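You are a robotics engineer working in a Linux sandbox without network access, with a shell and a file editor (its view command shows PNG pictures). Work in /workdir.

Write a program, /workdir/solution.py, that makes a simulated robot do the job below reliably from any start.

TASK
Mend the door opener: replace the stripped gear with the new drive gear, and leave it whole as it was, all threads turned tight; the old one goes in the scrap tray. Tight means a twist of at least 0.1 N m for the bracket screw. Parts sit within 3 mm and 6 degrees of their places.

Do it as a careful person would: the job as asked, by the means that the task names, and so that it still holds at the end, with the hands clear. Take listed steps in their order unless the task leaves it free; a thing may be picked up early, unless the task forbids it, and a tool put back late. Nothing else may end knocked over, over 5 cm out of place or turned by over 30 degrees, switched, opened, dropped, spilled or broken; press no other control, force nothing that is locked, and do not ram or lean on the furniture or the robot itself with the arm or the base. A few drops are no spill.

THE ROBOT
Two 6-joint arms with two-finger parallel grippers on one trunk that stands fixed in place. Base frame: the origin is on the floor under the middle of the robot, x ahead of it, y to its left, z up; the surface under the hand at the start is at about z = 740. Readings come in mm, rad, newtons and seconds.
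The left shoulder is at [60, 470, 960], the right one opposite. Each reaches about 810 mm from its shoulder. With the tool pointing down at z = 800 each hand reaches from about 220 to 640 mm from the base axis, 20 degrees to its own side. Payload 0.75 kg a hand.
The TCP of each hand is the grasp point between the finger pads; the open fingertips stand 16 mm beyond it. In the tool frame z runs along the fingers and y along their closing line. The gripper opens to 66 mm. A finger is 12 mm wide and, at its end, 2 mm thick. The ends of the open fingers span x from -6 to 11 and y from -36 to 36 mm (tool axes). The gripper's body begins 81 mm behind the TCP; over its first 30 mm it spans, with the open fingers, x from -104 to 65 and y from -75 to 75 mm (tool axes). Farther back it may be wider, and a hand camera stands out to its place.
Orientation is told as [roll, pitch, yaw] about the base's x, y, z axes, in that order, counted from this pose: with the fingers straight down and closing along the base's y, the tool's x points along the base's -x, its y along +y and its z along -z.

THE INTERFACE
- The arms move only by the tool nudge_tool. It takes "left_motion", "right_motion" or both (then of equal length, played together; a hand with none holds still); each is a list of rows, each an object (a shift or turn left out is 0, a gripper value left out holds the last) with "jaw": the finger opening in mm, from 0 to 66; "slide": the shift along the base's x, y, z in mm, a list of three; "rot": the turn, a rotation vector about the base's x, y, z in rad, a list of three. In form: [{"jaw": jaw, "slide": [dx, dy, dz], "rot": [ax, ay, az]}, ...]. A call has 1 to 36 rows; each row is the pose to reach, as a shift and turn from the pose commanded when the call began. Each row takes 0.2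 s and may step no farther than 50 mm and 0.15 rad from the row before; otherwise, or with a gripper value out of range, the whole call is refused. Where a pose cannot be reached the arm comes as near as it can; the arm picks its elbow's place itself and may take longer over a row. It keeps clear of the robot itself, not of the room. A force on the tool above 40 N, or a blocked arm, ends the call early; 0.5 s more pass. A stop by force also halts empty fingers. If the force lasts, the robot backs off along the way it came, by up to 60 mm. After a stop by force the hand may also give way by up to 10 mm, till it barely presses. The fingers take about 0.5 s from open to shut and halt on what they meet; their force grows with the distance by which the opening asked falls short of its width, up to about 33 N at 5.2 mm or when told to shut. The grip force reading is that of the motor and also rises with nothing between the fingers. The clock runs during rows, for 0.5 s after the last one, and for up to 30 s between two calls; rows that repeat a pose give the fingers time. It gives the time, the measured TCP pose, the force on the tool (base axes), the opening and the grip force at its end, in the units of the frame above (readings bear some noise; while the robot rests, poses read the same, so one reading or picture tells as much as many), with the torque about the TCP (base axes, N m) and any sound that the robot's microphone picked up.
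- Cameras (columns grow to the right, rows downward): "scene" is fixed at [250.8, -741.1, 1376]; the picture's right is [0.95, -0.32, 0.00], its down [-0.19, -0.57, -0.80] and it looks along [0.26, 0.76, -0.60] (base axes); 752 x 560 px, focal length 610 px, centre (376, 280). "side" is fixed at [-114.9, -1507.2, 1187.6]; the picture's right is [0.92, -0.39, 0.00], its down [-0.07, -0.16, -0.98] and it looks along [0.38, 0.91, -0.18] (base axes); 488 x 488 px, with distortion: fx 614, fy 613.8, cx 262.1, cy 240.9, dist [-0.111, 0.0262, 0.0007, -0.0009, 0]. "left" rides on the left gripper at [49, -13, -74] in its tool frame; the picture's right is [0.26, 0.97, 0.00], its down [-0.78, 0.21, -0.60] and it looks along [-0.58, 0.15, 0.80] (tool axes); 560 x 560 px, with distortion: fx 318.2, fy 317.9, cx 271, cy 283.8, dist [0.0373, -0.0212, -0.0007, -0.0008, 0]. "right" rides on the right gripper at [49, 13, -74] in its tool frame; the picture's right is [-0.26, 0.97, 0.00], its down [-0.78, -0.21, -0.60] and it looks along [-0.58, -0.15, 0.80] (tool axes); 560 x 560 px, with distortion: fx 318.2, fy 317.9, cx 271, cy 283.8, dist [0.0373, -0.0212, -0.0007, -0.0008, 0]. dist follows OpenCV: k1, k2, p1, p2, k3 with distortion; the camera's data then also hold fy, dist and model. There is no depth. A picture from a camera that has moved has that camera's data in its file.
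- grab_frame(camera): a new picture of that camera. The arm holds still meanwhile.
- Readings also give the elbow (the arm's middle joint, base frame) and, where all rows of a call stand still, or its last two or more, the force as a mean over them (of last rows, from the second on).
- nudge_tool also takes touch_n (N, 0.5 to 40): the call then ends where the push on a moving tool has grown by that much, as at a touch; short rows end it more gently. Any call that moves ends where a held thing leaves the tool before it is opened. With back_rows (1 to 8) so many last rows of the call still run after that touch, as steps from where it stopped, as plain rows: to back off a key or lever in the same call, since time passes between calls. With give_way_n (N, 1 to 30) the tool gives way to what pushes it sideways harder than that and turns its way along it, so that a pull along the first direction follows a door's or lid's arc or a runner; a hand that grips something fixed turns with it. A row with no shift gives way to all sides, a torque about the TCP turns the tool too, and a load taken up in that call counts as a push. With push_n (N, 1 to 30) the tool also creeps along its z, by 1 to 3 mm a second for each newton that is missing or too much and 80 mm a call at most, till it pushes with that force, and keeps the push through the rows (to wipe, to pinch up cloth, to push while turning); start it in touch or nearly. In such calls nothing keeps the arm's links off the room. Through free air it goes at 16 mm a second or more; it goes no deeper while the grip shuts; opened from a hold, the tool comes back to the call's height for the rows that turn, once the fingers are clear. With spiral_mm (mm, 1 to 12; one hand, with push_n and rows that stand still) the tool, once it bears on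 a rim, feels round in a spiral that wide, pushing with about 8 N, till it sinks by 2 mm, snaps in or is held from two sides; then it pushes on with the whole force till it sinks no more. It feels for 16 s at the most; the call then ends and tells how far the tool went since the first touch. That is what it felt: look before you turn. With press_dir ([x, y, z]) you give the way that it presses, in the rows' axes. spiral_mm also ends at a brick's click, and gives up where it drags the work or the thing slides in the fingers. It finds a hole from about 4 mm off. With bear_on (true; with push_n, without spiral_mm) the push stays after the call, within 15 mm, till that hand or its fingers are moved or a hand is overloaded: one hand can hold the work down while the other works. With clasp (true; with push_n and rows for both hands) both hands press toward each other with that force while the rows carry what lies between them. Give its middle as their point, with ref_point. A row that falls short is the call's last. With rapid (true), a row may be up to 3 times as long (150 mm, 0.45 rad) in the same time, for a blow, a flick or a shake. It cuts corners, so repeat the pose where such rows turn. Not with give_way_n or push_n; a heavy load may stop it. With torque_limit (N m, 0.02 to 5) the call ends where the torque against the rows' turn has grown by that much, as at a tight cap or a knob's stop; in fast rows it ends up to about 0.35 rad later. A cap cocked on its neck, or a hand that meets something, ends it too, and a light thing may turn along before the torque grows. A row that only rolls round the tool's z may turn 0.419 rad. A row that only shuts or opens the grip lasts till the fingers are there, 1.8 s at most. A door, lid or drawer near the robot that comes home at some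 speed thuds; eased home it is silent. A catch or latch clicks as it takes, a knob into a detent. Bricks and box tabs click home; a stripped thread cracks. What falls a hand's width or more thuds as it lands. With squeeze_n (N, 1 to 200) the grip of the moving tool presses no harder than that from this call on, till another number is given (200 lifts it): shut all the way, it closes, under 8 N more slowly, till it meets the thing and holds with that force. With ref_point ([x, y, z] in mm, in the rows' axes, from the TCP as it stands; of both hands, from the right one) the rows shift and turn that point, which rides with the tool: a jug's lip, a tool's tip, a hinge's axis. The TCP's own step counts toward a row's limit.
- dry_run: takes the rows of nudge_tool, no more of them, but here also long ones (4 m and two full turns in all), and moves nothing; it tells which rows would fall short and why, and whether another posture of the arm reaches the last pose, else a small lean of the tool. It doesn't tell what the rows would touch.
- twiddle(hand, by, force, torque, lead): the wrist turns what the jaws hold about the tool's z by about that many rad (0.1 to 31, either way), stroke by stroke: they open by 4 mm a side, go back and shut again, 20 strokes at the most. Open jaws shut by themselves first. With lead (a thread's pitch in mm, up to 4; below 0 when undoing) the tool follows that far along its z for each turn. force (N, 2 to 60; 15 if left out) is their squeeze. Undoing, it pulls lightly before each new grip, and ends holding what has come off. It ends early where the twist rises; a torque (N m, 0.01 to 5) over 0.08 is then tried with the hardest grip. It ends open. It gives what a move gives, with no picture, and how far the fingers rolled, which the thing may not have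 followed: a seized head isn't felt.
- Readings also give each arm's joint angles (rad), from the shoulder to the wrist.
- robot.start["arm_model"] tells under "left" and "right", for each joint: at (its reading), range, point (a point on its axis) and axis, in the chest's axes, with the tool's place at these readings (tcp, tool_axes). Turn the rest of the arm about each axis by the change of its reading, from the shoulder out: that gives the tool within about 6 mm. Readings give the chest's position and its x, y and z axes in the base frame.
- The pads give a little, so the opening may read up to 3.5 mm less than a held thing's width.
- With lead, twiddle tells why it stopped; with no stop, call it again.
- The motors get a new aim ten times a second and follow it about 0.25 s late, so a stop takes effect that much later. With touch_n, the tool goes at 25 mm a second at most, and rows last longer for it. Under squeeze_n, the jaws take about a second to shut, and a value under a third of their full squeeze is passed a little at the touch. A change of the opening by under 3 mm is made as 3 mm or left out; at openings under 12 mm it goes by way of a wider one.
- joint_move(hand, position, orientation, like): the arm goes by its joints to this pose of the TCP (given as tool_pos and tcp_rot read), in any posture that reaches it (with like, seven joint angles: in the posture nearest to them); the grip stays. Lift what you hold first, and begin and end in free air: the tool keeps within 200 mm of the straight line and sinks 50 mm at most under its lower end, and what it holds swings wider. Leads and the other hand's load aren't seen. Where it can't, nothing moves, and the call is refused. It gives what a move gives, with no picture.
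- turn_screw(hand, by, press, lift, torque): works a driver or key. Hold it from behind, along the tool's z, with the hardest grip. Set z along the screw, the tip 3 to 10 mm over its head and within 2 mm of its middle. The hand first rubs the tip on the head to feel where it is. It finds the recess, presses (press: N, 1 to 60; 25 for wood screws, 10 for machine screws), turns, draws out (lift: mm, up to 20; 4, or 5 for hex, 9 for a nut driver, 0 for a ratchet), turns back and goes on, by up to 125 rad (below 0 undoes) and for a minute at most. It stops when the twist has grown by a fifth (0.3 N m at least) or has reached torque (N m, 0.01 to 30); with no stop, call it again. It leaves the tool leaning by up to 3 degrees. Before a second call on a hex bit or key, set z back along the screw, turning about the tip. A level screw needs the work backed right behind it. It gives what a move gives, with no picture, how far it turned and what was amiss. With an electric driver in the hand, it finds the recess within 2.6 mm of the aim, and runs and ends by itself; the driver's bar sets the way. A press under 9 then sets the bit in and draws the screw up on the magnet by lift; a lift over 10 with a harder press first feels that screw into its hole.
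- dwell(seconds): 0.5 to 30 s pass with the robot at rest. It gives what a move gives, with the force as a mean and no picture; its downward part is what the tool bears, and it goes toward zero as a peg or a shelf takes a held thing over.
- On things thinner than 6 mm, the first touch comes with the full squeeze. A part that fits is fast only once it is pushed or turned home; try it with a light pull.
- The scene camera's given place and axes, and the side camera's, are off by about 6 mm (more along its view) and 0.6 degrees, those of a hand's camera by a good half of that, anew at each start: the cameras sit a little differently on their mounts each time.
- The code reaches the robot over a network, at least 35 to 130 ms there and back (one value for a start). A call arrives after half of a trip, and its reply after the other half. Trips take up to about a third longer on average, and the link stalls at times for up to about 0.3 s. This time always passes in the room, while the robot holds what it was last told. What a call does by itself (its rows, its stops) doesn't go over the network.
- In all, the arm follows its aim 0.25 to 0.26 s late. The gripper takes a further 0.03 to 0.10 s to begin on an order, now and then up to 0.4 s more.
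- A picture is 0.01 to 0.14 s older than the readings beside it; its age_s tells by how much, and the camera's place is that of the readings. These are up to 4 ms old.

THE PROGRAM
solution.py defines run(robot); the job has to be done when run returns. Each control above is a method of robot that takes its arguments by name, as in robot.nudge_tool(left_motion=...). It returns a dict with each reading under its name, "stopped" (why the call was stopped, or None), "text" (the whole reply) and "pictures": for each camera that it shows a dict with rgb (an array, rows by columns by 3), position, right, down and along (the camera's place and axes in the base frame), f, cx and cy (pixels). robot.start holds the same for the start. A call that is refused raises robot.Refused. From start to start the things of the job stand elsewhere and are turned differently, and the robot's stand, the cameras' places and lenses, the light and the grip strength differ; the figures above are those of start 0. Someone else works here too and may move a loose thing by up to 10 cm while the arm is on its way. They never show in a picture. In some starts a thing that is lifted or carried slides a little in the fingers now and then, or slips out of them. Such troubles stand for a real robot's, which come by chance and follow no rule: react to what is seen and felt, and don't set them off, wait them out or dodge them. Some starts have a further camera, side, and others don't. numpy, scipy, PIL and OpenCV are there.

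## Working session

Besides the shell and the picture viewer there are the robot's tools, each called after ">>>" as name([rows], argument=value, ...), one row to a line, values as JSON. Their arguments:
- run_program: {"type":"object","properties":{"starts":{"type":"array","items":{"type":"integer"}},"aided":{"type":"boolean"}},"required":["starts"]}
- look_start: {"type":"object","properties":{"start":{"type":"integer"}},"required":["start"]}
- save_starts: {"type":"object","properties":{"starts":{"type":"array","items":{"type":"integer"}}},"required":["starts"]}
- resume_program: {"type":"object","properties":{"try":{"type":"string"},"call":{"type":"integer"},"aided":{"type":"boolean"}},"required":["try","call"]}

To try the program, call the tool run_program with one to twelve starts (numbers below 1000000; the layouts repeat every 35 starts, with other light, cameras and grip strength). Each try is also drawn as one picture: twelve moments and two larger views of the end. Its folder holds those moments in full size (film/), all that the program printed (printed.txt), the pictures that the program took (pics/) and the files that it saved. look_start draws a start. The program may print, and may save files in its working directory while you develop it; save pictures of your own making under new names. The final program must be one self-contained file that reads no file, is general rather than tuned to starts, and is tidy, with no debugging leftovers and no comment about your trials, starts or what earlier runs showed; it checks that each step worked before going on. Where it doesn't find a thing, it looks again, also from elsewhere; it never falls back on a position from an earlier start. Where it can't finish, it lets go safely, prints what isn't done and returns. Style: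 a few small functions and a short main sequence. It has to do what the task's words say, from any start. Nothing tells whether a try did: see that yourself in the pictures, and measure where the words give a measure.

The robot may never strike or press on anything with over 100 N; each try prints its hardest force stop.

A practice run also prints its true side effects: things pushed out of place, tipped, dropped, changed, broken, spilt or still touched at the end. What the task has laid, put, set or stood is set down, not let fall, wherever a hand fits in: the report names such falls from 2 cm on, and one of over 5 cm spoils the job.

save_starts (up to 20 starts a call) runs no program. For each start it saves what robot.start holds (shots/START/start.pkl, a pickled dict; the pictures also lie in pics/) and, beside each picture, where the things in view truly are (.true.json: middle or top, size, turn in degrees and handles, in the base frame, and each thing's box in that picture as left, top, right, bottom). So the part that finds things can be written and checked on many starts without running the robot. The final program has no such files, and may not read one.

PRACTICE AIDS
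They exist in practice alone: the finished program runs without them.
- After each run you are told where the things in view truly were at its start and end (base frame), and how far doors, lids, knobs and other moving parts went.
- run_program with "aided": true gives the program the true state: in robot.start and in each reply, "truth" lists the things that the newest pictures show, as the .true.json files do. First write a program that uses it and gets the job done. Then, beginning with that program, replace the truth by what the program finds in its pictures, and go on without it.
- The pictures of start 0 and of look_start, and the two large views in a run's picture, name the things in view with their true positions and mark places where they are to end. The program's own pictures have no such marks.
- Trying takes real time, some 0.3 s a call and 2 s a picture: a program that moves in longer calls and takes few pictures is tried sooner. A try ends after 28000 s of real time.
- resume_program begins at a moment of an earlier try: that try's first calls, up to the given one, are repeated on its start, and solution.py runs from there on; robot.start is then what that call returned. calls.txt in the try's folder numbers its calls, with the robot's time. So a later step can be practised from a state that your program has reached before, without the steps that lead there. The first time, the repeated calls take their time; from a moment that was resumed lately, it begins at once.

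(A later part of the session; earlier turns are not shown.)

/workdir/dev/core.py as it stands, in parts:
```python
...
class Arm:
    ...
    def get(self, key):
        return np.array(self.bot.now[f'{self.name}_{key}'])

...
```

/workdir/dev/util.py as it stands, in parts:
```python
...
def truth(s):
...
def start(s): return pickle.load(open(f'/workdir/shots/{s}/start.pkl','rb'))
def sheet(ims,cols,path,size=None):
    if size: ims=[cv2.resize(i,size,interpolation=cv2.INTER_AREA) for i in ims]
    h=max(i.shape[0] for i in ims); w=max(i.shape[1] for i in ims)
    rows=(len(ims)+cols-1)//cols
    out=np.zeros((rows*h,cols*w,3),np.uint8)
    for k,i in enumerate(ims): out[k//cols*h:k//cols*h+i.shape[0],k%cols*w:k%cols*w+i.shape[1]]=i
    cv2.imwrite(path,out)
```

```bash
cd /workdir/dev; cat harness.py mk.py x.py util.py last.py lg.py tool.py t1.py; ls ../runs | tail -15
```

```text
def run(robot):
    import base64, copy, traceback
    bot = Robot(robot)
    bot.states = {}
    if STATE:
        st = pickle.loads(base64.b64decode(STATE))
        arms = []
        for d in st['arms']:
            a = Arm.__new__(Arm); a.__dict__.update(d); a.bot = bot; arms.append(a)
        bot.first, bot.mem = st['call'], st['mem']
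        if 'left_tool_pos' not in bot.now:
            bot.now = st['now']
    else:
        arms, bot.first, bot.mem = [Arm(bot, n, robot.start) for n in ('left', 'right')], 0, {}
    plain = bot.call

    def keep():
        k = bot.first + len(bot.log) - 1
        bot.states[k] = dict(call=k, mem=copy.deepcopy(bot.mem), now={k: v for k, v in bot.now.items() if k != 'pictures'},
                             arms=[copy.deepcopy({k: v for k, v in a.__dict__.items() if k != 'bot'}) for a in arms])

    def call(name, **kw):
        keep()
        return plain(name, **kw)
    bot.call = call
    bot.mark = lambda s='': print('## call', bot.first + len(bot.log) - 1, s)
    try:
        main(bot, *arms)
    except Exception:
        print(traceback.format_exc()[-900:])
    finally:
        keep()
        bot.mark('end')
        pickle.dump(bot.log, open('log.pkl', 'wb'))
        pickle.dump(bot.notes, open('notes.pkl', 'wb'))
        pickle.dump(bot.states, open('states.pkl', 'wb'))
import sys,pickle,base64,glob
e=sys.argv[1]; state=None
if len(sys.argv)>2:
    d=glob.glob(f'/workdir/runs/{int(sys.argv[2]):03d}_*')[0]
    S=pickle.load(open(d+'/states.pkl','rb')); k=int(sys.argv[3]) if len(sys.argv)>3 else max(S)
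    state=base64.b64encode(pickle.dumps(S[k])).decode(); print(d,k)
src=''.join(open(f'/workdir/dev/{n}.py').read()+'\n\n' for n in ['core']+e.split('+')+['harness'])
open('/workdir/solution.py','w').write(src+f'\nSTATE = {state!r}\n')
def say(r):
    t = [l for l in r['text'].split('\n') if not l.startswith(('left_', 'right_', 'chest', 'clock', 'left joints', 'right joints'))]
    print('   >' * bool(t), ' | '.join(t)[:600])


def rel(arm, d, n=1, rot=(0, 0, 0), hold=1, **kw):
    rows = [np.r_[d, rot] * (k + 1.) / n for k in range(n)]
    return arm.send(rows + rows[-1:] * hold, **kw)


def things(bot, *names):
    r = bot.call('grab_frame', camera='scene')
    for t in r.get('truth', []) if isinstance(r.get('truth'), list) else r.get('truth', {}).get('things', []):
        if any(n in t['name'] for n in names):
            print('   *', {k: v for k, v in t.items() if k not in ('box', 'size')})


def seen(arm, *names):
    r = arm.bot.call('grab_frame', camera=arm.name)
    print('   *', [(t['name'][:12], t.get('centre'), t['yaw'], t.get('tilt')) for t in r['truth'] if any(n in t['name'] for n in names)])


def reach(arm, T, E, W, up=30):
    arm.go(raised(T, up)); arm.locate(E, W); arm.settle(raised(T, up), 1, 2)
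    arm.go(T, speed=8); arm.settle(T, 1, 3)


def screws(bot):
    r = bot.call('grab_frame', camera='scene')
    r2 = bot.call('grab_frame', camera='side')
    out = {}
    for t in r['truth'] + r2['truth']:
        if t['name'] == 'bracket screw':
            out[tuple(t['centre'])] = (t['yaw'], t['tilt'])
    return out


def spun(T, angle):
    return T @ pose(R=turn(UP * angle))


def stroke(arm, c, z, way, **kw):
    """way -1 undoes"""
    def at(h):
        x = arm.true()[:3, 0]
        return upright(c + [0, 0, h], np.arctan2(-x[1], -x[0]))
    arm.jaw(21, 1)
    arm.go(at(z + 9), free=False)
    arm.roll(-way * 2.8 - arm.wrist()); a = arm.true()[:3, 3] - c
    arm.go(at(z), speed=5, free=False); b = arm.true()[:3, 3] - c; f = arm.get('ft_force')
    r = arm.roll(way * 2.8 - arm.wrist(), wait=3, jaw=0, **kw)
    print(a, b, f, arm.true()[:3, 3] - c, arm.get('ft_force'), 'M', arm.get('moment')[2], 'gap', arm.get('finger_gap'), r['stopped'], end=' ')
    say(r)
import json,pickle,numpy as np,cv2
def truth(s):
    th={}
    for c in ['scene','right','left','side']:
        try:
            for t in json.load(open(f'/workdir/shots/{s}/pics/000_{c}.true.json'))['things']:
                key=t['name']
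                if key in th and th[key].get('centre')!=t.get('centre'): key=key+' b'
                th.setdefault(key,t)
        except FileNotFoundError: pass
    return th
def start(s): return pickle.load(open(f'/workdir/shots/{s}/start.pkl','rb'))
def sheet(ims,cols,path,size=None):
    if size: ims=[cv2.resize(i,size,interpolation=cv2.INTER_AREA) for i in ims]
    h=max(i.shape[0] for i in ims); w=max(i.shape[1] for i in ims)
    rows=(len(ims)+cols-1)//cols
    out=np.zeros((rows*h,cols*w,3),np.uint8)
    for k,i in enumerate(ims): out[k//cols*h:k//cols*h+i.shape[0],k%cols*w:k%cols*w+i.shape[1]]=i
    cv2.imwrite(path,out)
import cv2,glob,sys
sys.path.insert(0,'/workdir/dev'); from util import sheet
a=sys.argv[1:]
d=sorted(glob.glob('/workdir/runs/*'))[-1] if a[0]=='-' else glob.glob(f'/workdir/runs/{int(a[0]):03d}_*')[0] if a[0].isdigit() else '/workdir/runs/'+a[0]
fs=sorted(glob.glob(d+'/pics/*'+a[1].replace('all','')+'.png'),key=lambda f:int(f.split('/')[-1].split('_')[0]))
fs=eval('fs['+a[2]+']'); cols=int(a[3]); print([f.split('/')[-1] for f in fs])
ims=[cv2.imread(f) for f in fs]
if len(a)>5:
    x,y,w=map(int,a[5].split(',')); ims=[i[y:y+w,x:x+w] for i in ims]
if len(a)>4: ims=[cv2.resize(i,(int(a[4]),int(a[4])*i.shape[0]//i.shape[1]),interpolation=cv2.INTER_CUBIC if int(a[4])>i.shape[1] else cv2.INTER_AREA) for i in ims]
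sheet(ims,cols,'/workdir/dev/a.png')
import pickle,glob,sys,numpy as np
np.set_printoptions(precision=2,suppress=True,linewidth=220)
a=sys.argv[1:]
d=sorted(glob.glob('/workdir/runs/*'))[-1] if a[0]=='-' else glob.glob(f'/workdir/runs/{int(a[0]):03d}_*')[0] if a[0].isdigit() else '/workdir/runs/'+a[0]
log=pickle.load(open(d+'/log.pkl','rb')); first=min(pickle.load(open(d+'/states.pkl','rb')))
for i,(n,kw,r) in eval('list(enumerate(log))['+a[1]+']'):
    h='left' if 'left_motion' in kw or kw.get('hand')=='left' else 'right'
    if h+'_tool_pos' not in r or n=='grab_frame': print(i+first,n,kw); continue
    m=kw.get(h+'_motion',[{}])
    t=[l for l in r['text'].split('\n') if not l.startswith(('left_', 'right_', 'chest', 'clock'))]
    print(i+first,n[:5],h[0],len(m),np.array(m[-1].get('slide',[])).round(0),np.array(m[-1].get('rot',[])),m[-1].get('jaw'),'->',np.array(r[h+'_tool_pos']),np.array(r[h+'_joint angles'])[[0,1,3,4,5,6]],'F',np.array(r[h+'_ft_force']),'gap',r[h+'_finger_gap'],r['clock'],' '.join(t)[:200])
import pickle,glob,cv2,numpy as np
from core import *
from util import sheet
class B: pass
def rundir(r): return glob.glob(f'/workdir/runs/{r:03d}_*')[0] if isinstance(r,int) else '/workdir/runs/'+r
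def views(r,cams=('left','right')):
    d=rundir(r); log=pickle.load(open(d+'/log.pkl','rb')); S=pickle.load(open(d+'/states.pkl','rb')); first=min(S); out={}
    for i,(n,kw,rep) in enumerate(log):
        if n=='grab_frame' and kw['camera'] in cams:
            st=S[i+first]; b=B(); b.now=st['now']; a=Arm.__new__(Arm); a.__dict__.update(st['arms'][kw['camera']=='right']); a.bot=b
            v=View(rep['pictures'][kw['camera']],a.true()@a.mount); v.truth={t['name']:t for t in rep.get('truth',[])}; v.tool=a.true(); v.gap=a.get('finger_gap'); out[i+first]=v
    return out
def top(v,c,z,half,px=500,step=10):
    g=np.linspace(-half,half,px); X,Y=np.meshgrid(g,-g); P=np.stack([X+c[0],Y+c[1],0*X+z],-1); u=v.project(P).astype(np.float32)
    im=cv2.remap(v.rgb,u[...,0],u[...,1],cv2.INTER_CUBIC).clip(0,255).astype(np.uint8)[...,::-1].copy()
    for a in np.arange(-(half//step)*step,half,step):
        for b in np.arange(-(half//step)*step,half,step):
            cv2.circle(im,(int((a+half)/2/half*(px-1)+.5),int((b+half)/2/half*(px-1)+.5)),2 if a==0 or b==0 else 1,(0,255,0),-1)
    cv2.putText(im,f'z{z} step{step}',(3,14),0,.5,(255,0,255),1); return im
import sys,time
exec(open('p/a_vision.py').read()+open('p/b_things.py').read())
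from util import start,truth,sheet
np.set_printoptions(precision=2,suppress=True,linewidth=200)
N=dict(opener='shaft cap',new='new drive gear',tray='scrap tray',block='screw block')
for s in range(35):
    th=truth(s); v=View(start(s)['pictures']['scene']); out=[]; t0=time.time()
    for k,n in N.items():
        t=make_things()[k]; c=np.array(th.get(n,th.get(n+' inside',{'centre':[0,0]})).get('centre',th.get(n+' inside',{}).get('top'))[:2])
        F=sorted([t.fit(v,T,spread(20,20,6,.015,.015,1e-3 if t.round else .1),(10,7,5,3,2,2)) for T in t.guesses(v,TABLE)],key=lambda f:-f[1])
        ok=[f for f in F if norm(f[0][:2,3]-c)<25]; bad=[f for f in F if norm(f[0][:2,3]-c)>=25]
        out.append('%s %s bad %.2f (%d)'%(k,'%.2f e%2.0f'%(ok[0][1],norm(ok[0][0][:2,3]-c)) if ok else '--------',bad[0][1] if bad else 0,len(F)))
    Y=[T[:2,3]-th['cross screwdriver']['handles'][0][:2] for T in v.patches(yellow,937,(34,34))]
    print(s,' | '.join(out),[y.round().tolist() for y in Y],'%.1f'%(time.time()-t0))
019_start5
020_start5
021_start5
022_start5
023_start5
024_start5
025_start5
026_start5
027_start5
028_start5
029_start5
030_start5
031_start5
032_start5
033_start5
```

```bash
cd /workdir/dev; for i in 12 13 14 15 16 17 18 19 20 21 22; do echo "### e$i"; cat e$i.py; done
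```

```text
### e12
def main(bot, L, R):
    def at(h):
        x = R.true()[:3, 0]
        return upright(c + [0, 0, h], np.arctan2(-x[1], -x[0]))
    def yaw():
        return [t['yaw'] for t in bot.call('grab_frame', camera='right')['truth'] if t['name'] == 'bracket screw' and abs(t['centre'][1] - c[1]) < 20]
    def curve(n, step):
        q = R.joints()[5]; print(yaw())
        for k in range(n):
            m = []
            for j in range(6):
                R.send([np.r_[0, 0, 0, R.aim[:3, 2] * step]] * 2); m.append((R.get('moment')[2], gap_to(R.reading(), R.aim)[3:] @ R.aim[:3, 2]))
            print('%.0f' % np.degrees(R.joints()[5] - q), np.mean(m, 0).round(4).tolist(), yaw(), R.get('ft_force')[2])
    c = np.array([400., 18, 0])
    curve(14, .012)
    c = np.array([400., -98, 0])
    R.jaw(21, 1); R.go(raised(R.true(), 60)); R.sync(); R.go(at(880)); R.roll(.3 - R.joints()[5])
    R.locate(np.vstack([PLATE, BRACKET, HEADS]), pose([400, -40, 0]))
    R.go(at(845)); R.settle(at(845)); R.go(at(833), speed=5, free=False); R.settle(at(832.8), 1); R.show(); R.jaw(0, 3); R.show()
    curve(10, -.012)
### e13
def main(bot, L, R):
    R.aim = R.reading_at(R.joints() - R.sag)
    c = np.array([400., -40, 0]); W = pose(c); E = np.vstack([PLATE, BRACKET, HEADS])
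    R.jaw(60, squeeze_n=200); R.go(raised(R.true(), 60)); R.sync(); R.roll(0 - R.joints()[5])
    R.go(upright([400, -150, 1010], .9)); R.locate(E, W)
    lean = turn([-.068, .016, 0])
    T = pose([424.8, -331.3, 895], lean @ turn(UP * .1) @ DOWN)
    R.go(T @ pose([0, 0, -100])); R.go(T, speed=10); R.settle(T); R.jaw(0, 3); R.show()
    R.go(T @ pose([0, 0, -100]), speed=10); things(bot, 'driver'); R.show()
    T = upright([400, -98, 975], .9)
    R.go(raised(T, 25)); R.locate(E, W); R.settle(raised(T, 25)); things(bot, 'driver')
    R.go(T, speed=5); R.settle(T); R.show(); R.view(); things(bot, 'driver', 'bracket screw'); bot.picture('side')
    bot.mark('tip over')
    r = bot.call('turn_screw', hand='right', by=3., press=10, lift=4, torque=.2); say(r); R.show(); R.view(); things(bot, 'driver', 'bracket screw')
### e14
def main(bot, L, R):
    c = np.array([400., -40, 0]); W = pose(c); E = np.vstack([PLATE, BRACKET, HEADS])
    head = c + [0, -58, 820]
    v = View(bot.picture('right'), R.mount)
    tip = v.on_plane(np.array([290., 136.5]), 149.5); print('tip', tip)
    a = tip / norm(tip)
    k = np.cross(UP, a)
    G = pose(tip, turn(k))           # driver frame in tool
    def yaw():
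        return [t['yaw'] for t in bot.call('grab_frame', camera='right')['truth'] if t['name'] == 'bracket screw' and abs(t['centre'][1] - head[1]) < 20]
    def at(h, y): return upright(head + [0, 0, h], y) @ inv(G)
    def show(tag):
        T = R.true() @ G
        print(tag, 'tip', T[:3, 3] - head, 'F', R.get('ft_force'), 'M', R.get('moment'), 'gap', R.get('finger_gap'), bot.now['stopped'], yaw())
    R.go(at(8, .9)); R.locate(E, W); R.settle(at(6, .9)); show('over')
    for h in (2, -2, -5, -8):
        R.go(at(h, .9), free=False); show(h)
    for k in range(4):
        R.send([np.r_[0, 0, -4, 0, 0, 0]] * 2); show('press')
        if R.get('ft_force')[2] > 9: break
    bot.mark('pressed')
    for k in range(22):
        A = R.aim @ G
        T = A @ pose(R=turn(UP * .1)) @ inv(G)
        R.send([gap_to(R.aim, T) * s for s in (.5, 1, 1)]); show(k)
### e15
def main(bot, L, R):
    c = np.array([400., -40, 0]); W = pose(c); E = np.vstack([PLATE, BRACKET, HEADS])
    head = c + [0, -58, 820]
    v = View(bot.picture('right'), R.mount)
    tip = v.on_plane(np.array([290., 136.5]), 149.5); print('tip', tip)
    a = tip / norm(tip)
    G = pose(tip, turn(np.cross(UP, a)))           # driver frame in tool
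    def yaw():
        return [t['yaw'] for t in bot.call('grab_frame', camera='right')['truth'] if t['name'] == 'bracket screw' and abs(t['centre'][1] - head[1]) < 20]
    rad = (head - R.shoulder) * [1, 1, 0]; rad /= norm(rad)
    lean = turn(np.cross(UP, -rad) * np.radians(24))
    def at(h, y): return pose(head, lean) @ upright([0, 0, h], y) @ inv(G)
    def show(tag):
        T = R.true() @ G
        print(tag, 'tip', T[:3, 3] - head, 'F %.1f' % (-R.get('ft_force') @ T[:3, 2]), 'M %.2f' % (R.get('moment') @ R.true()[:3, 2]), 'gap', R.get('finger_gap'), bot.now['stopped'], yaw())
    R.go(at(12, .9), speed=10); R.locate(E, W); R.settle(at(6, .9)); R.locate(E, W); R.settle(at(5, .9)); show('over')
    for h in (1, -3, -6):
        R.go(at(h, .9), free=False); show(h)
    for k in range(4):
        R.send([np.r_[lean @ [0, 0, -4], 0, 0, 0]] * 2); show('press')
        if -R.get('ft_force') @ R.true()[:3, 2] > 9: break
    bot.mark('pressed')
    for k in range(22):
        A = R.aim @ G
        T = A @ pose(R=turn(UP * .1)) @ inv(G)
        r = R.send([gap_to(R.aim, T) * s for s in (.5, 1, 1)]); say(r); show(k)
        if R.get('moment') @ R.true()[:3, 2] < -.6: break
    bot.picture('side')
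### e16
def main(bot, L, R):
    c = np.array([400., -40, 0]); W = pose(c); E = np.vstack([PLATE, BRACKET, HEADS])
    head = c + [0, -58, 820]
    def yaw():
        t = bot.call('grab_frame', camera='side')['truth']
        return [t['yaw'] for t in t if t['name'] == 'bracket screw' and abs(t['centre'][1] - head[1]) < 20]
    def frame():
        tip = apply(inv(R.true()), head - [0, 0, 3]); a = tip / norm(tip)
        return pose(tip, turn(np.cross(UP, a)))
    way = -1
    for lean in (19, 15, 11, 7):
        G = frame(); z = (R.true() @ G)[:3, 2]
        now = np.arccos(-z[2]); ax = np.cross(z, -UP); ax /= norm(ax)
        A = R.aim @ G; rot = ax * (now - np.radians(lean))
        R.send([gap_to(R.aim, pose(A[:3, 3], turn(rot * s) @ A[:3, :3]) @ inv(G)) for s in (.25, .5, .75, 1, 1)])
        bot.mark(lean)
        for k in range(6):
            G = frame(); A = R.aim @ G
            r = R.send([gap_to(R.aim, A @ pose(R=turn(UP * .33 * way * s)) @ inv(G)) for s in (.25, .5, .75, 1, 1)])
            z = (R.true() @ G)[:3, 2]; M = R.get('moment') @ R.true()[:3, 2]
            print(lean, 'lean %.1f' % np.degrees(np.arccos(-z[2])), G[:3, 3], 'F %.1f' % (-R.get('ft_force') @ z), 'M %.2f' % M, yaw(), r['stopped'])
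            if abs(M) > .4: break
        way = -way
### e17
def main(bot, L, R):
    c = np.array([400., -40, 0]); W = pose(c); E = np.vstack([PLATE, BRACKET, HEADS])
    R.jaw(30, 2); R.go(raised(R.true(), 50)); R.sync(); R.roll(-R.joints()[5]); R.jaw(40)
    reach(R, upright(c + [0, 0, 850], .9), E, W); R.show()
    R.jaw(0, 3, squeeze_n=200)
    say(R.go(upright(c + [0, 0, 895], .9), speed=6, free=False))
    P = np.array([310., -200, 0])
    R.go(upright(P + [0, 0, 895], .9)); R.go(upright(P + [0, 0, 780], .9))
    R.go(upright(P + [0, 0, 763], .9), speed=4, free=False); R.show()
    R.jaw(40); R.go(upright(P + [0, 0, 880], .9)); seen(R, 'cap', 'spro', 'screw')
    R.go(upright([330, -300, 1050], .5))
    L.sync(); L.go(upright(c + [-40, 80, 960], 0)); L.calibrate(); L.locate(E, W)
    s = c + [0, 58, 0]
    L.jaw(21); reach(L, upright(s + [0, 0, 841], -.9), E, W, 25)
    for k in range(10):
        stroke(L, s, 832.8, -1); seen(L, 'bracket screw')
    L.jaw(30, 2); L.go(raised(L.true(), 50)); L.sync(); L.roll(-L.joints()[5]); seen(L, 'bracket screw')
    L.go(upright([300, 300, 1030], 0))
    bot.mark('both free')
### e18
def main(bot, L, R):
    c = np.array([400., -40, 0]); W = pose(c); E = np.vstack([PLATE, BRACKET, HEADS])
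    s = c + [0, 58, 0]
    for k in range(10):
        stroke(L, s, 832.8, -1); seen(L, 'bracket screw')
    L.jaw(30, 2); L.go(raised(L.true(), 40)); L.sync(); L.roll(-L.wrist()); seen(L, 'bracket screw')
    L.go(upright([300, 300, 1030], 0))
    bot.mark('both free')
    R.jaw(62); R.go(upright(c + [0, 0, 930], np.pi / 2)); R.locate(E[:len(PLATE) + len(BRACKET)], W)
    reach(R, upright(c + [0, 0, 829], np.pi / 2), E[:len(PLATE) + len(BRACKET)], W); R.show()
    bot.mark('at bracket')
    R.jaw(0, 3); R.show(); R.view()
    for z in (840, 855, 870, 895):
        say(R.go(upright(c + [0, 0, z], np.pi / 2), speed=5, free=False)); R.show(); seen(R, 'brack', 'gear')
    bot.picture('side')
    bot.mark('bracket up')
### e19
def main(bot, L, R):
    c = np.array([400., -40, 0]); W = pose(c); E = np.vstack([PLATE])
    h = np.pi / 2
    R.go(upright(c + [0, 0, 905], h), free=False); R.go(upright([312, -198, 905], h)); R.settle(upright([312, -198, 905], h), 2); R.show()
    R.go(upright([312, -198, 800], h)); R.settle(upright([312, -198, 800], h), 1); R.show(); seen(R, 'brack', 'spro')
    R.go(upright([312, -198, 770], h), speed=4, free=False); R.show(); seen(R, 'brack', 'spro')
    R.jaw(60); R.go(upright([312, -198, 850], h)); seen(R, 'brack', 'spro'); bot.picture('side')
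    R.go(upright([312, -198, 795], h)); R.go(upright([312, -198, 774], h), speed=5); R.settle(upright([312, -198, 774], h), 1); R.jaw(0, 3); R.show()
    R.go(upright([312, -198, 820], h), speed=8, free=False); seen(R, 'brack', 'spro')
    R.go(upright([312, -330, 800], h)); R.settle(upright([312, -330, 790], h), 1); 
    R.go(upright([312, -330, 752], h), speed=4, free=False); R.show(); seen(R, 'brack')
    R.jaw(60); R.go(upright([312, -330, 830], h)); seen(R, 'brack'); bot.picture('side')
    R.go(upright([312, -330, 780], h)); R.go(upright([312, -330, 758], h), speed=5); R.settle(upright([312, -330, 758], h), 1); R.jaw(0, 3); R.show()
    R.go(upright([312, -330, 830], h), speed=8, free=False); seen(R, 'brack')
    bot.mark('again in hand')
### e20
def main(bot, L, R):
    c = np.array([400., -40, 0]); W = pose(c); E = np.vstack([PLATE])
    R.go(upright([312, -198, 900], .9)); R.jaw(50)
    R.go(upright(c + [0, 0, 900], .9)); R.locate(E, W)
    R.go(upright(c + [0, 0, 850], .9)); R.locate(E, W); R.settle(upright(c + [0, 0, 850], .9), 1)
    R.go(upright(c + [0, 0, 812], .9), speed=8); R.show(); R.view()
    for k in range(3):
        R.send([np.r_[0, 0, -4, 0, 0, 0]] * 2); R.show()
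    R.settle(upright(c + [0, 0, 809], .9)); R.jaw(0, 3); R.show(); R.view()
    for z in (830, 860, 905):
        say(R.go(upright(c + [0, 0, z], .9), speed=5, free=False)); R.show(); seen(R, 'stripped')
    bot.picture('side')
    bot.mark('gear up')
### e21
def main(bot, L, R):
    c = np.array([400., -40, 0]); W = pose(c); E = np.vstack([PLATE])
    G = inv(R.true()) @ pose([401, -39.3, 867])
    def at(d, z, yaw=0): return pose(c + [*d, z], turn(UP * yaw)) @ inv(G)
    def show(tag):
        t = [t for t in bot.call('grab_frame', camera='scene')['truth'] if t['name'] == 'stripped gear']
        print(tag, (R.true() @ G)[:3, 3] - c, 'F', R.get('ft_force'), [(t['centre'], t['yaw'], t['tilt']) for t in t], bot.now['stopped'])
    for d, yaw in (((0, 0), 0), ((1.5, 0), .05), ((0, 2.5), .1), ((-3.5, 0), .15)):
        R.go(at(d, 860, yaw), speed=8); R.settle(at(d, 857, yaw)); show(('over', d))
        R.go(at(d, 842, yaw), speed=4, free=False); show('in')
        if (R.true() @ G)[2, 3] < 848:
            R.go(at((0, 0), 770, yaw), speed=6, free=False); show('down')
            R.go(at((0, 0), 865, yaw), speed=8, free=False)
        else:
            r = R.send([np.zeros(6)] * 2, push_n=6, spiral_mm=6); say(r); show('spiral')
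            R.go(at((0, 0), 865, yaw), speed=8, free=False)
### e22
def main(bot, L, R):
    c = np.array([400., -40, 0]); W = pose(c); E = np.vstack([PLATE])
    G = inv(R.true()) @ pose([398.3, -42.6, 866.7], turn(UP * .015))
    def at(d, z, yaw=0): return pose(c + [*d, z], turn(UP * np.radians(yaw))) @ inv(G)
    def show(tag):
        t = [t for t in bot.call('grab_frame', camera='right')['truth'] if 'bracket' in t['name']]
        T = R.true() @ G
        print(tag, T[:3, 3] - c, '%.1f' % np.degrees(np.arctan2(T[1, 0], T[0, 0])), 'F', R.get('ft_force'), [(t['centre'], t['yaw'], t['tilt']) for t in t], bot.now['stopped'])
    for d, yaw in (((0, 0), 0), ((1.5, 0), 1.5), ((0, 2.5), -3), ((-3., 0), 5)):
        R.go(at(d, 860, yaw), speed=8); R.settle(at(d, 857, yaw)); show(('over', d, yaw))
        R.go(at(d, 830, yaw), speed=4, free=False); show('in')
        if (R.true() @ G)[2, 3] < 848:
            R.go(at((0, 0), 809, yaw), speed=3, free=False); show('down')
            if yaw:
                R.roll(np.radians(yaw) * 2, wait=1); show('swing')
        R.go(at((0, 0), 875, yaw), speed=8, free=False)
```

View /workdir/start0/pics/000_scene.png

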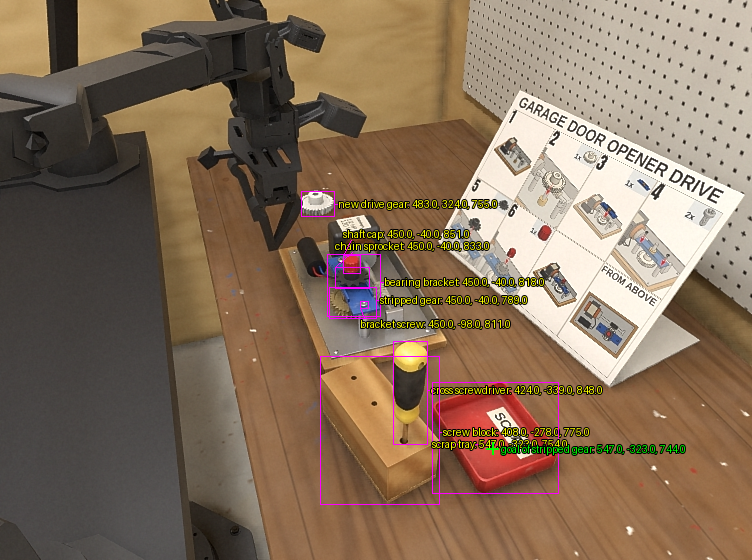

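```bash
cd /workdir/dev; python3 - <<'E'
from util import *
import glob
sheet([cv2.imread(f'/workdir/shots/{s}/pics/000_{c}.png') for s in (0,7) for c in ('left','right')],4,'a.png',(380,380))
for s in range(35):
    th=truth(s)
    def c(n):
        t=th.get(n) or th.get(n+' inside')
        if not t: return None
        return [round(x) for x in (t.get('centre') or t.get('top'))[:2]]+[round(t.get('yaw',0))]
    st=start(s)
    print(s,'shaft',c('shaft cap')[:2],'new',c('new drive gear'),'tray',c('scrap tray'),'block',c('screw block'),'drv',c('cross screwdriver'),'L',np.round(st['left_tool_pos']),'R',np.round(st['right_tool_pos']), np.round(st['chest position']))
print(truth(0).keys())
E
```

```text
0 shaft [450, -40] new [483, 324, -6] tray [547, -323, -86] block [408, -278, -78] drv [424, -339, -96] L [ 341.   90. 1032.] R [ 322. -144. 1008.] [ -0.   0. 960.]
1 shaft [450, -90] new [377, 179, -69] tray [601, -303, 0] block [437, -304, -73] drv [458, -364, -91] L [ 282.   64. 1044.] R [ 290. -203. 1135.] [ -0.   0. 960.]
2 shaft [450, 60] new [603, 124, 151] tray [627, -147, -79] block [346, -225, -106] drv [332, -287, -124] L [ 355.  220. 1060.] R [ 331. -122. 1031.] [  0.  -0. 960.]
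3 shaft [450, 60] new [480, 429, -46] tray [545, -194, -74] block [334, -126, -77] drv [352, -187, -95] L [ 368.  196. 1008.] R [ 333. -115. 1035.] [  0.   0. 960.]
4 shaft [350, 60] new [366, 326, 27] tray [466, -116, -77] block [323, -224, -100] drv [315, -286, -118] L [ 280.  216. 1129.] R [ 287.  -34. 1074.] [ -0.  -0. 960.]
5 shaft [400, -40] new [399, 272, -113] tray [538, -281, -97] block [418, -272, -87] drv [424, -335, -105] L [ 341.   88. 1007.] R [ 322. -144. 1035.] [  0.  -0. 960.]
6 shaft [400, 10] new [635, 357, 88] tray [520, -204, -69] block [299, -258, -96] drv [294, -321, -114] L [ 267.  111. 1087.] R [ 323. -142. 1009.] [ -0.  -0. 960.]
7 shaft [450, -40] new [641, 381, -109] tray [575, -323, -106] block [330, -343, -79] drv [345, -405, -97] L [ 332.  119. 1008.] R [ 327. -130. 1008.] [  0.  -0. 960.]
8 shaft [450, 60] new [526, 341, 95] tray [589, -158, -110] block [351, -165, -103] drv [340, -227, -121] L [ 336.  249. 1090.] R [ 344.  -77. 1007.] [ -0.   0. 960.]
9 shaft [400, -40] new [350, 224, -66] tray [476, -228, -98] block [315, -280, -90] drv [318, -344, -108] L [ 337.  101. 1048.] R [ 352. -226. 1056.] [  0.   0. 960.]
10 shaft [400, 10] new [523, 304, 75] tray [634, -214, -99] block [337, -271, -94] drv [335, -335, -112] L [ 330.  125. 1030.] R [ 334. -112. 1008.] [  0.   0. 960.]
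11 shaft [450, -90] new [670, 300, -31] tray [519, -331, -7] block [373, -386, -112] drv [352, -446, -130] L [ 283.   57. 1084.] R [ 288. -204. 1117.] [ -0.  -0. 960.]
12 shaft [350, 60] new [508, 221, 101] tray [496, -139, -92] block [352, -227, -102] drv [341, -289, -120] L [ 356.  217. 1039.] R [ 339.  -97. 1008.] [ -0.  -0. 960.]
13 shaft [350, 60] new [551, 277, 89] tray [476, -155, -123] block [320, -202, -80] drv [334, -264, -98] L [ 341.  241. 1090.] R [ 333. -115. 1044.] [ -0.  -0. 960.]
14 shaft [450, 60] new [644, 134, 132] tray [632, -132, -12] block [329, -247, -91] drv [331, -310, -109] L [ 318.  154. 1035.] R [ 267. -109. 1067.] [  0.  -0. 960.]
15 shaft [400, 60] new [464, 322, -63] tray [529, -180, -89] block [386, -256, -76] drv [404, -317, -94] L [ 388.  243. 1044.] R [ 329. -125. 1008.] [ -0.   0. 960.]
16 shaft [400, 10] new [462, 263, -57] tray [435, -196, -88] block [313, -242, -81] drv [327, -304, -99] L [ 326.  136. 1034.] R [ 279.  -76. 1084.] [  0.   0. 960.]
17 shaft [400, 60] new [431, 427, 90] tray [552, -148, -118] block [388, -264, -117] drv [362, -322, -135] L [ 338.  245. 1102.] R [ 338. -100. 1039.] [ -0.  -0. 960.]
18 shaft [400, 10] new [447, 272, 172] tray [581, -247, -118] block [343, -293, -109] drv [325, -353, -127] L [ 326.  136. 1048.] R [ 337. -102. 1008.] [  0.  -0. 960.]
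19 shaft [450, 60] new [603, 188, 148] tray [586, -123, -98] block [428, -154, -76] drv [447, -215, -94] L [ 323.  143. 1039.] R [ 339.  -96. 1007.] [ -0.   0. 960.]
20 shaft [450, -40] new [594, 290, 73] tray [498, -275, -104] block [343, -264, -81] drv [356, -325, -99] L [ 336.  104. 1007.] R [ 263. -118. 1093.] [ -0.   0. 960.]
21 shaft [400, 10] new [539, 358, -81] tray [523, -210, -70] block [335, -319, -108] drv [318, -380, -126] L [ 355.  220. 1062.] R [ 326. -135. 1055.] [  0.   0. 960.]
22 shaft [450, -140] new [487, 181, -106] tray [562, -351, -17] block [349, -447, -60] drv [384, -501, -78] L [ 349.   49. 1032.] R [ 293. -198. 1114.] [  0.  -0. 960.]
23 shaft [350, -40] new [505, 149, 157] tray [496, -286, -104] block [325, -240, -93] drv [325, -303, -111] L [ 338.  101. 1008.] R [ 411. -290. 1062.] [  0.  -0. 960.]
24 shaft [400, -40] new [466, 219, 119] tray [484, -276, -62] block [321, -252, -65] drv [350, -308, -83] L [ 324.  140. 1008.] R [ 321. -146. 1038.] [  0.   0. 960.]
25 shaft [350, -90] new [492, 149, -155] tray [498, -344, -72] block [326, -316, -111] drv [307, -377, -129] L [ 350.   39. 1006.] R [ 332. -253. 1033.] [ -0.  -0. 960.]
26 shaft [450, 10] new [585, 292, 28] tray [578, -189, -97] block [397, -301, -92] drv [398, -365, -110] L [ 315.  161. 1046.] R [ 335. -108. 1008.] [  0.  -0. 960.]
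27 shaft [350, -40] new [517, -20, 92] tray [491, -242, -64] block [329, -322, -100] drv [321, -385, -118] L [ 345.   70. 1036.] R [ 306. -177. 1068.] [ -0.  -0. 960.]
28 shaft [450, -40] new [504, 326, -130] tray [551, -258, 15] block [393, -365, -63] drv [424, -420, -81] L [ 374.  184. 1008.] R [ 266. -111. 1084.] [ -0.  -0. 960.]
29 shaft [400, 10] new [683, 300, 117] tray [473, -228, -91] block [300, -233, -90] drv [302, -296, -108] L [ 328.  130. 1008.] R [ 277.  -80. 1082.] [ -0.   0. 960.]
30 shaft [400, -40] new [554, 169, -107] tray [527, -282, -5] block [346, -329, -56] drv [383, -379, -74] L [ 274.   92. 1077.] R [ 296. -193. 1134.] [ -0.   0. 960.]
31 shaft [400, 10] new [530, 378, 179] tray [429, -247, -92] block [307, -265, -81] drv [320, -327, -99] L [ 309.  173. 1071.] R [ 262. -122. 1089.] [ -0.   0. 960.]
32 shaft [450, 60] new [612, 176, 76] tray [674, -151, -125] block [360, -173, -103] drv [349, -235, -121] L [ 407.  247. 1029.] R [ 335. -110. 1008.] [ -0.  -0. 960.]
33 shaft [450, 60] new [669, 333, -54] tray [526, -141, -123] block [349, -182, -58] drv [385, -234, -76] L [ 310.  169. 1066.] R [ 284.  -52. 1082.] [  0.  -0. 960.]
34 shaft [450, 60] new [514, 344, -29] tray [582, -211, -104] block [357, -257, -62] drv [389, -311, -80] L [ 302.  184. 1072.] R [ 333. -115. 1008.] [ -0.  -0. 960.]
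dict_keys(['new drive gear', 'bearing bracket', 'chain sprocket', 'bracket screw', 'shaft cap', 'stripped gear', 'scrap tray inside', 'cross screwdriver', 'screw block', 'scrap tray'])
```

View /workdir/dev/a.png

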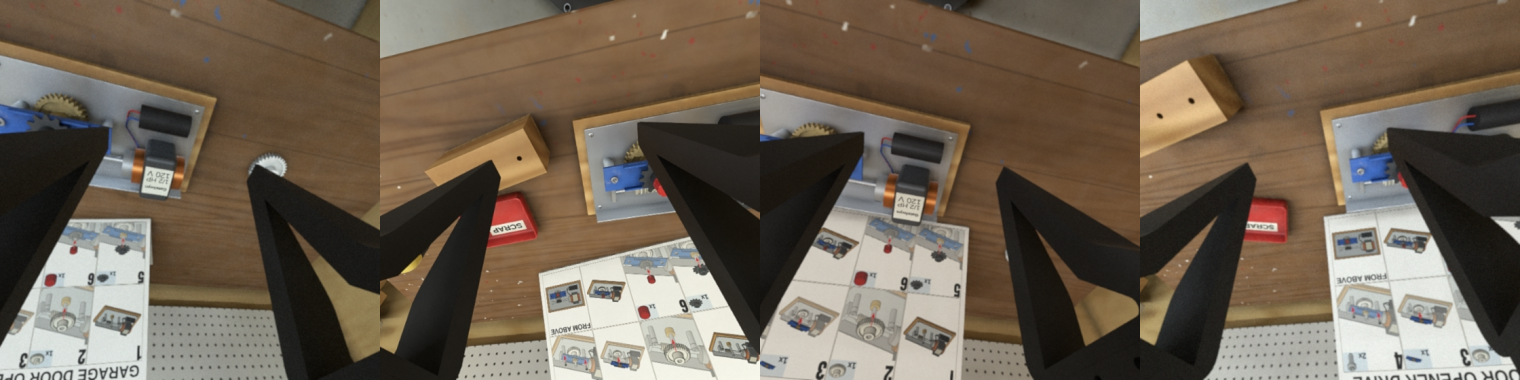

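```bash
cd /workdir/dev; python3 - <<'E'
exec(open('p/a_vision.py').read()+open('p/b_things.py').read())
from util import *
ims=[]
for s in (2,6,11,14,27,29,32,33):
    im=cv2.imread(f'/workdir/shots/{s}/pics/000_scene.png'); im=cv2.resize(im,(480,360),interpolation=cv2.INTER_AREA); cv2.putText(im,str(s),(5,20),0,.7,(0,255,0),2); ims.append(im)
sheet(ims,4,'a.png')
E
```

```text
(no output)
```

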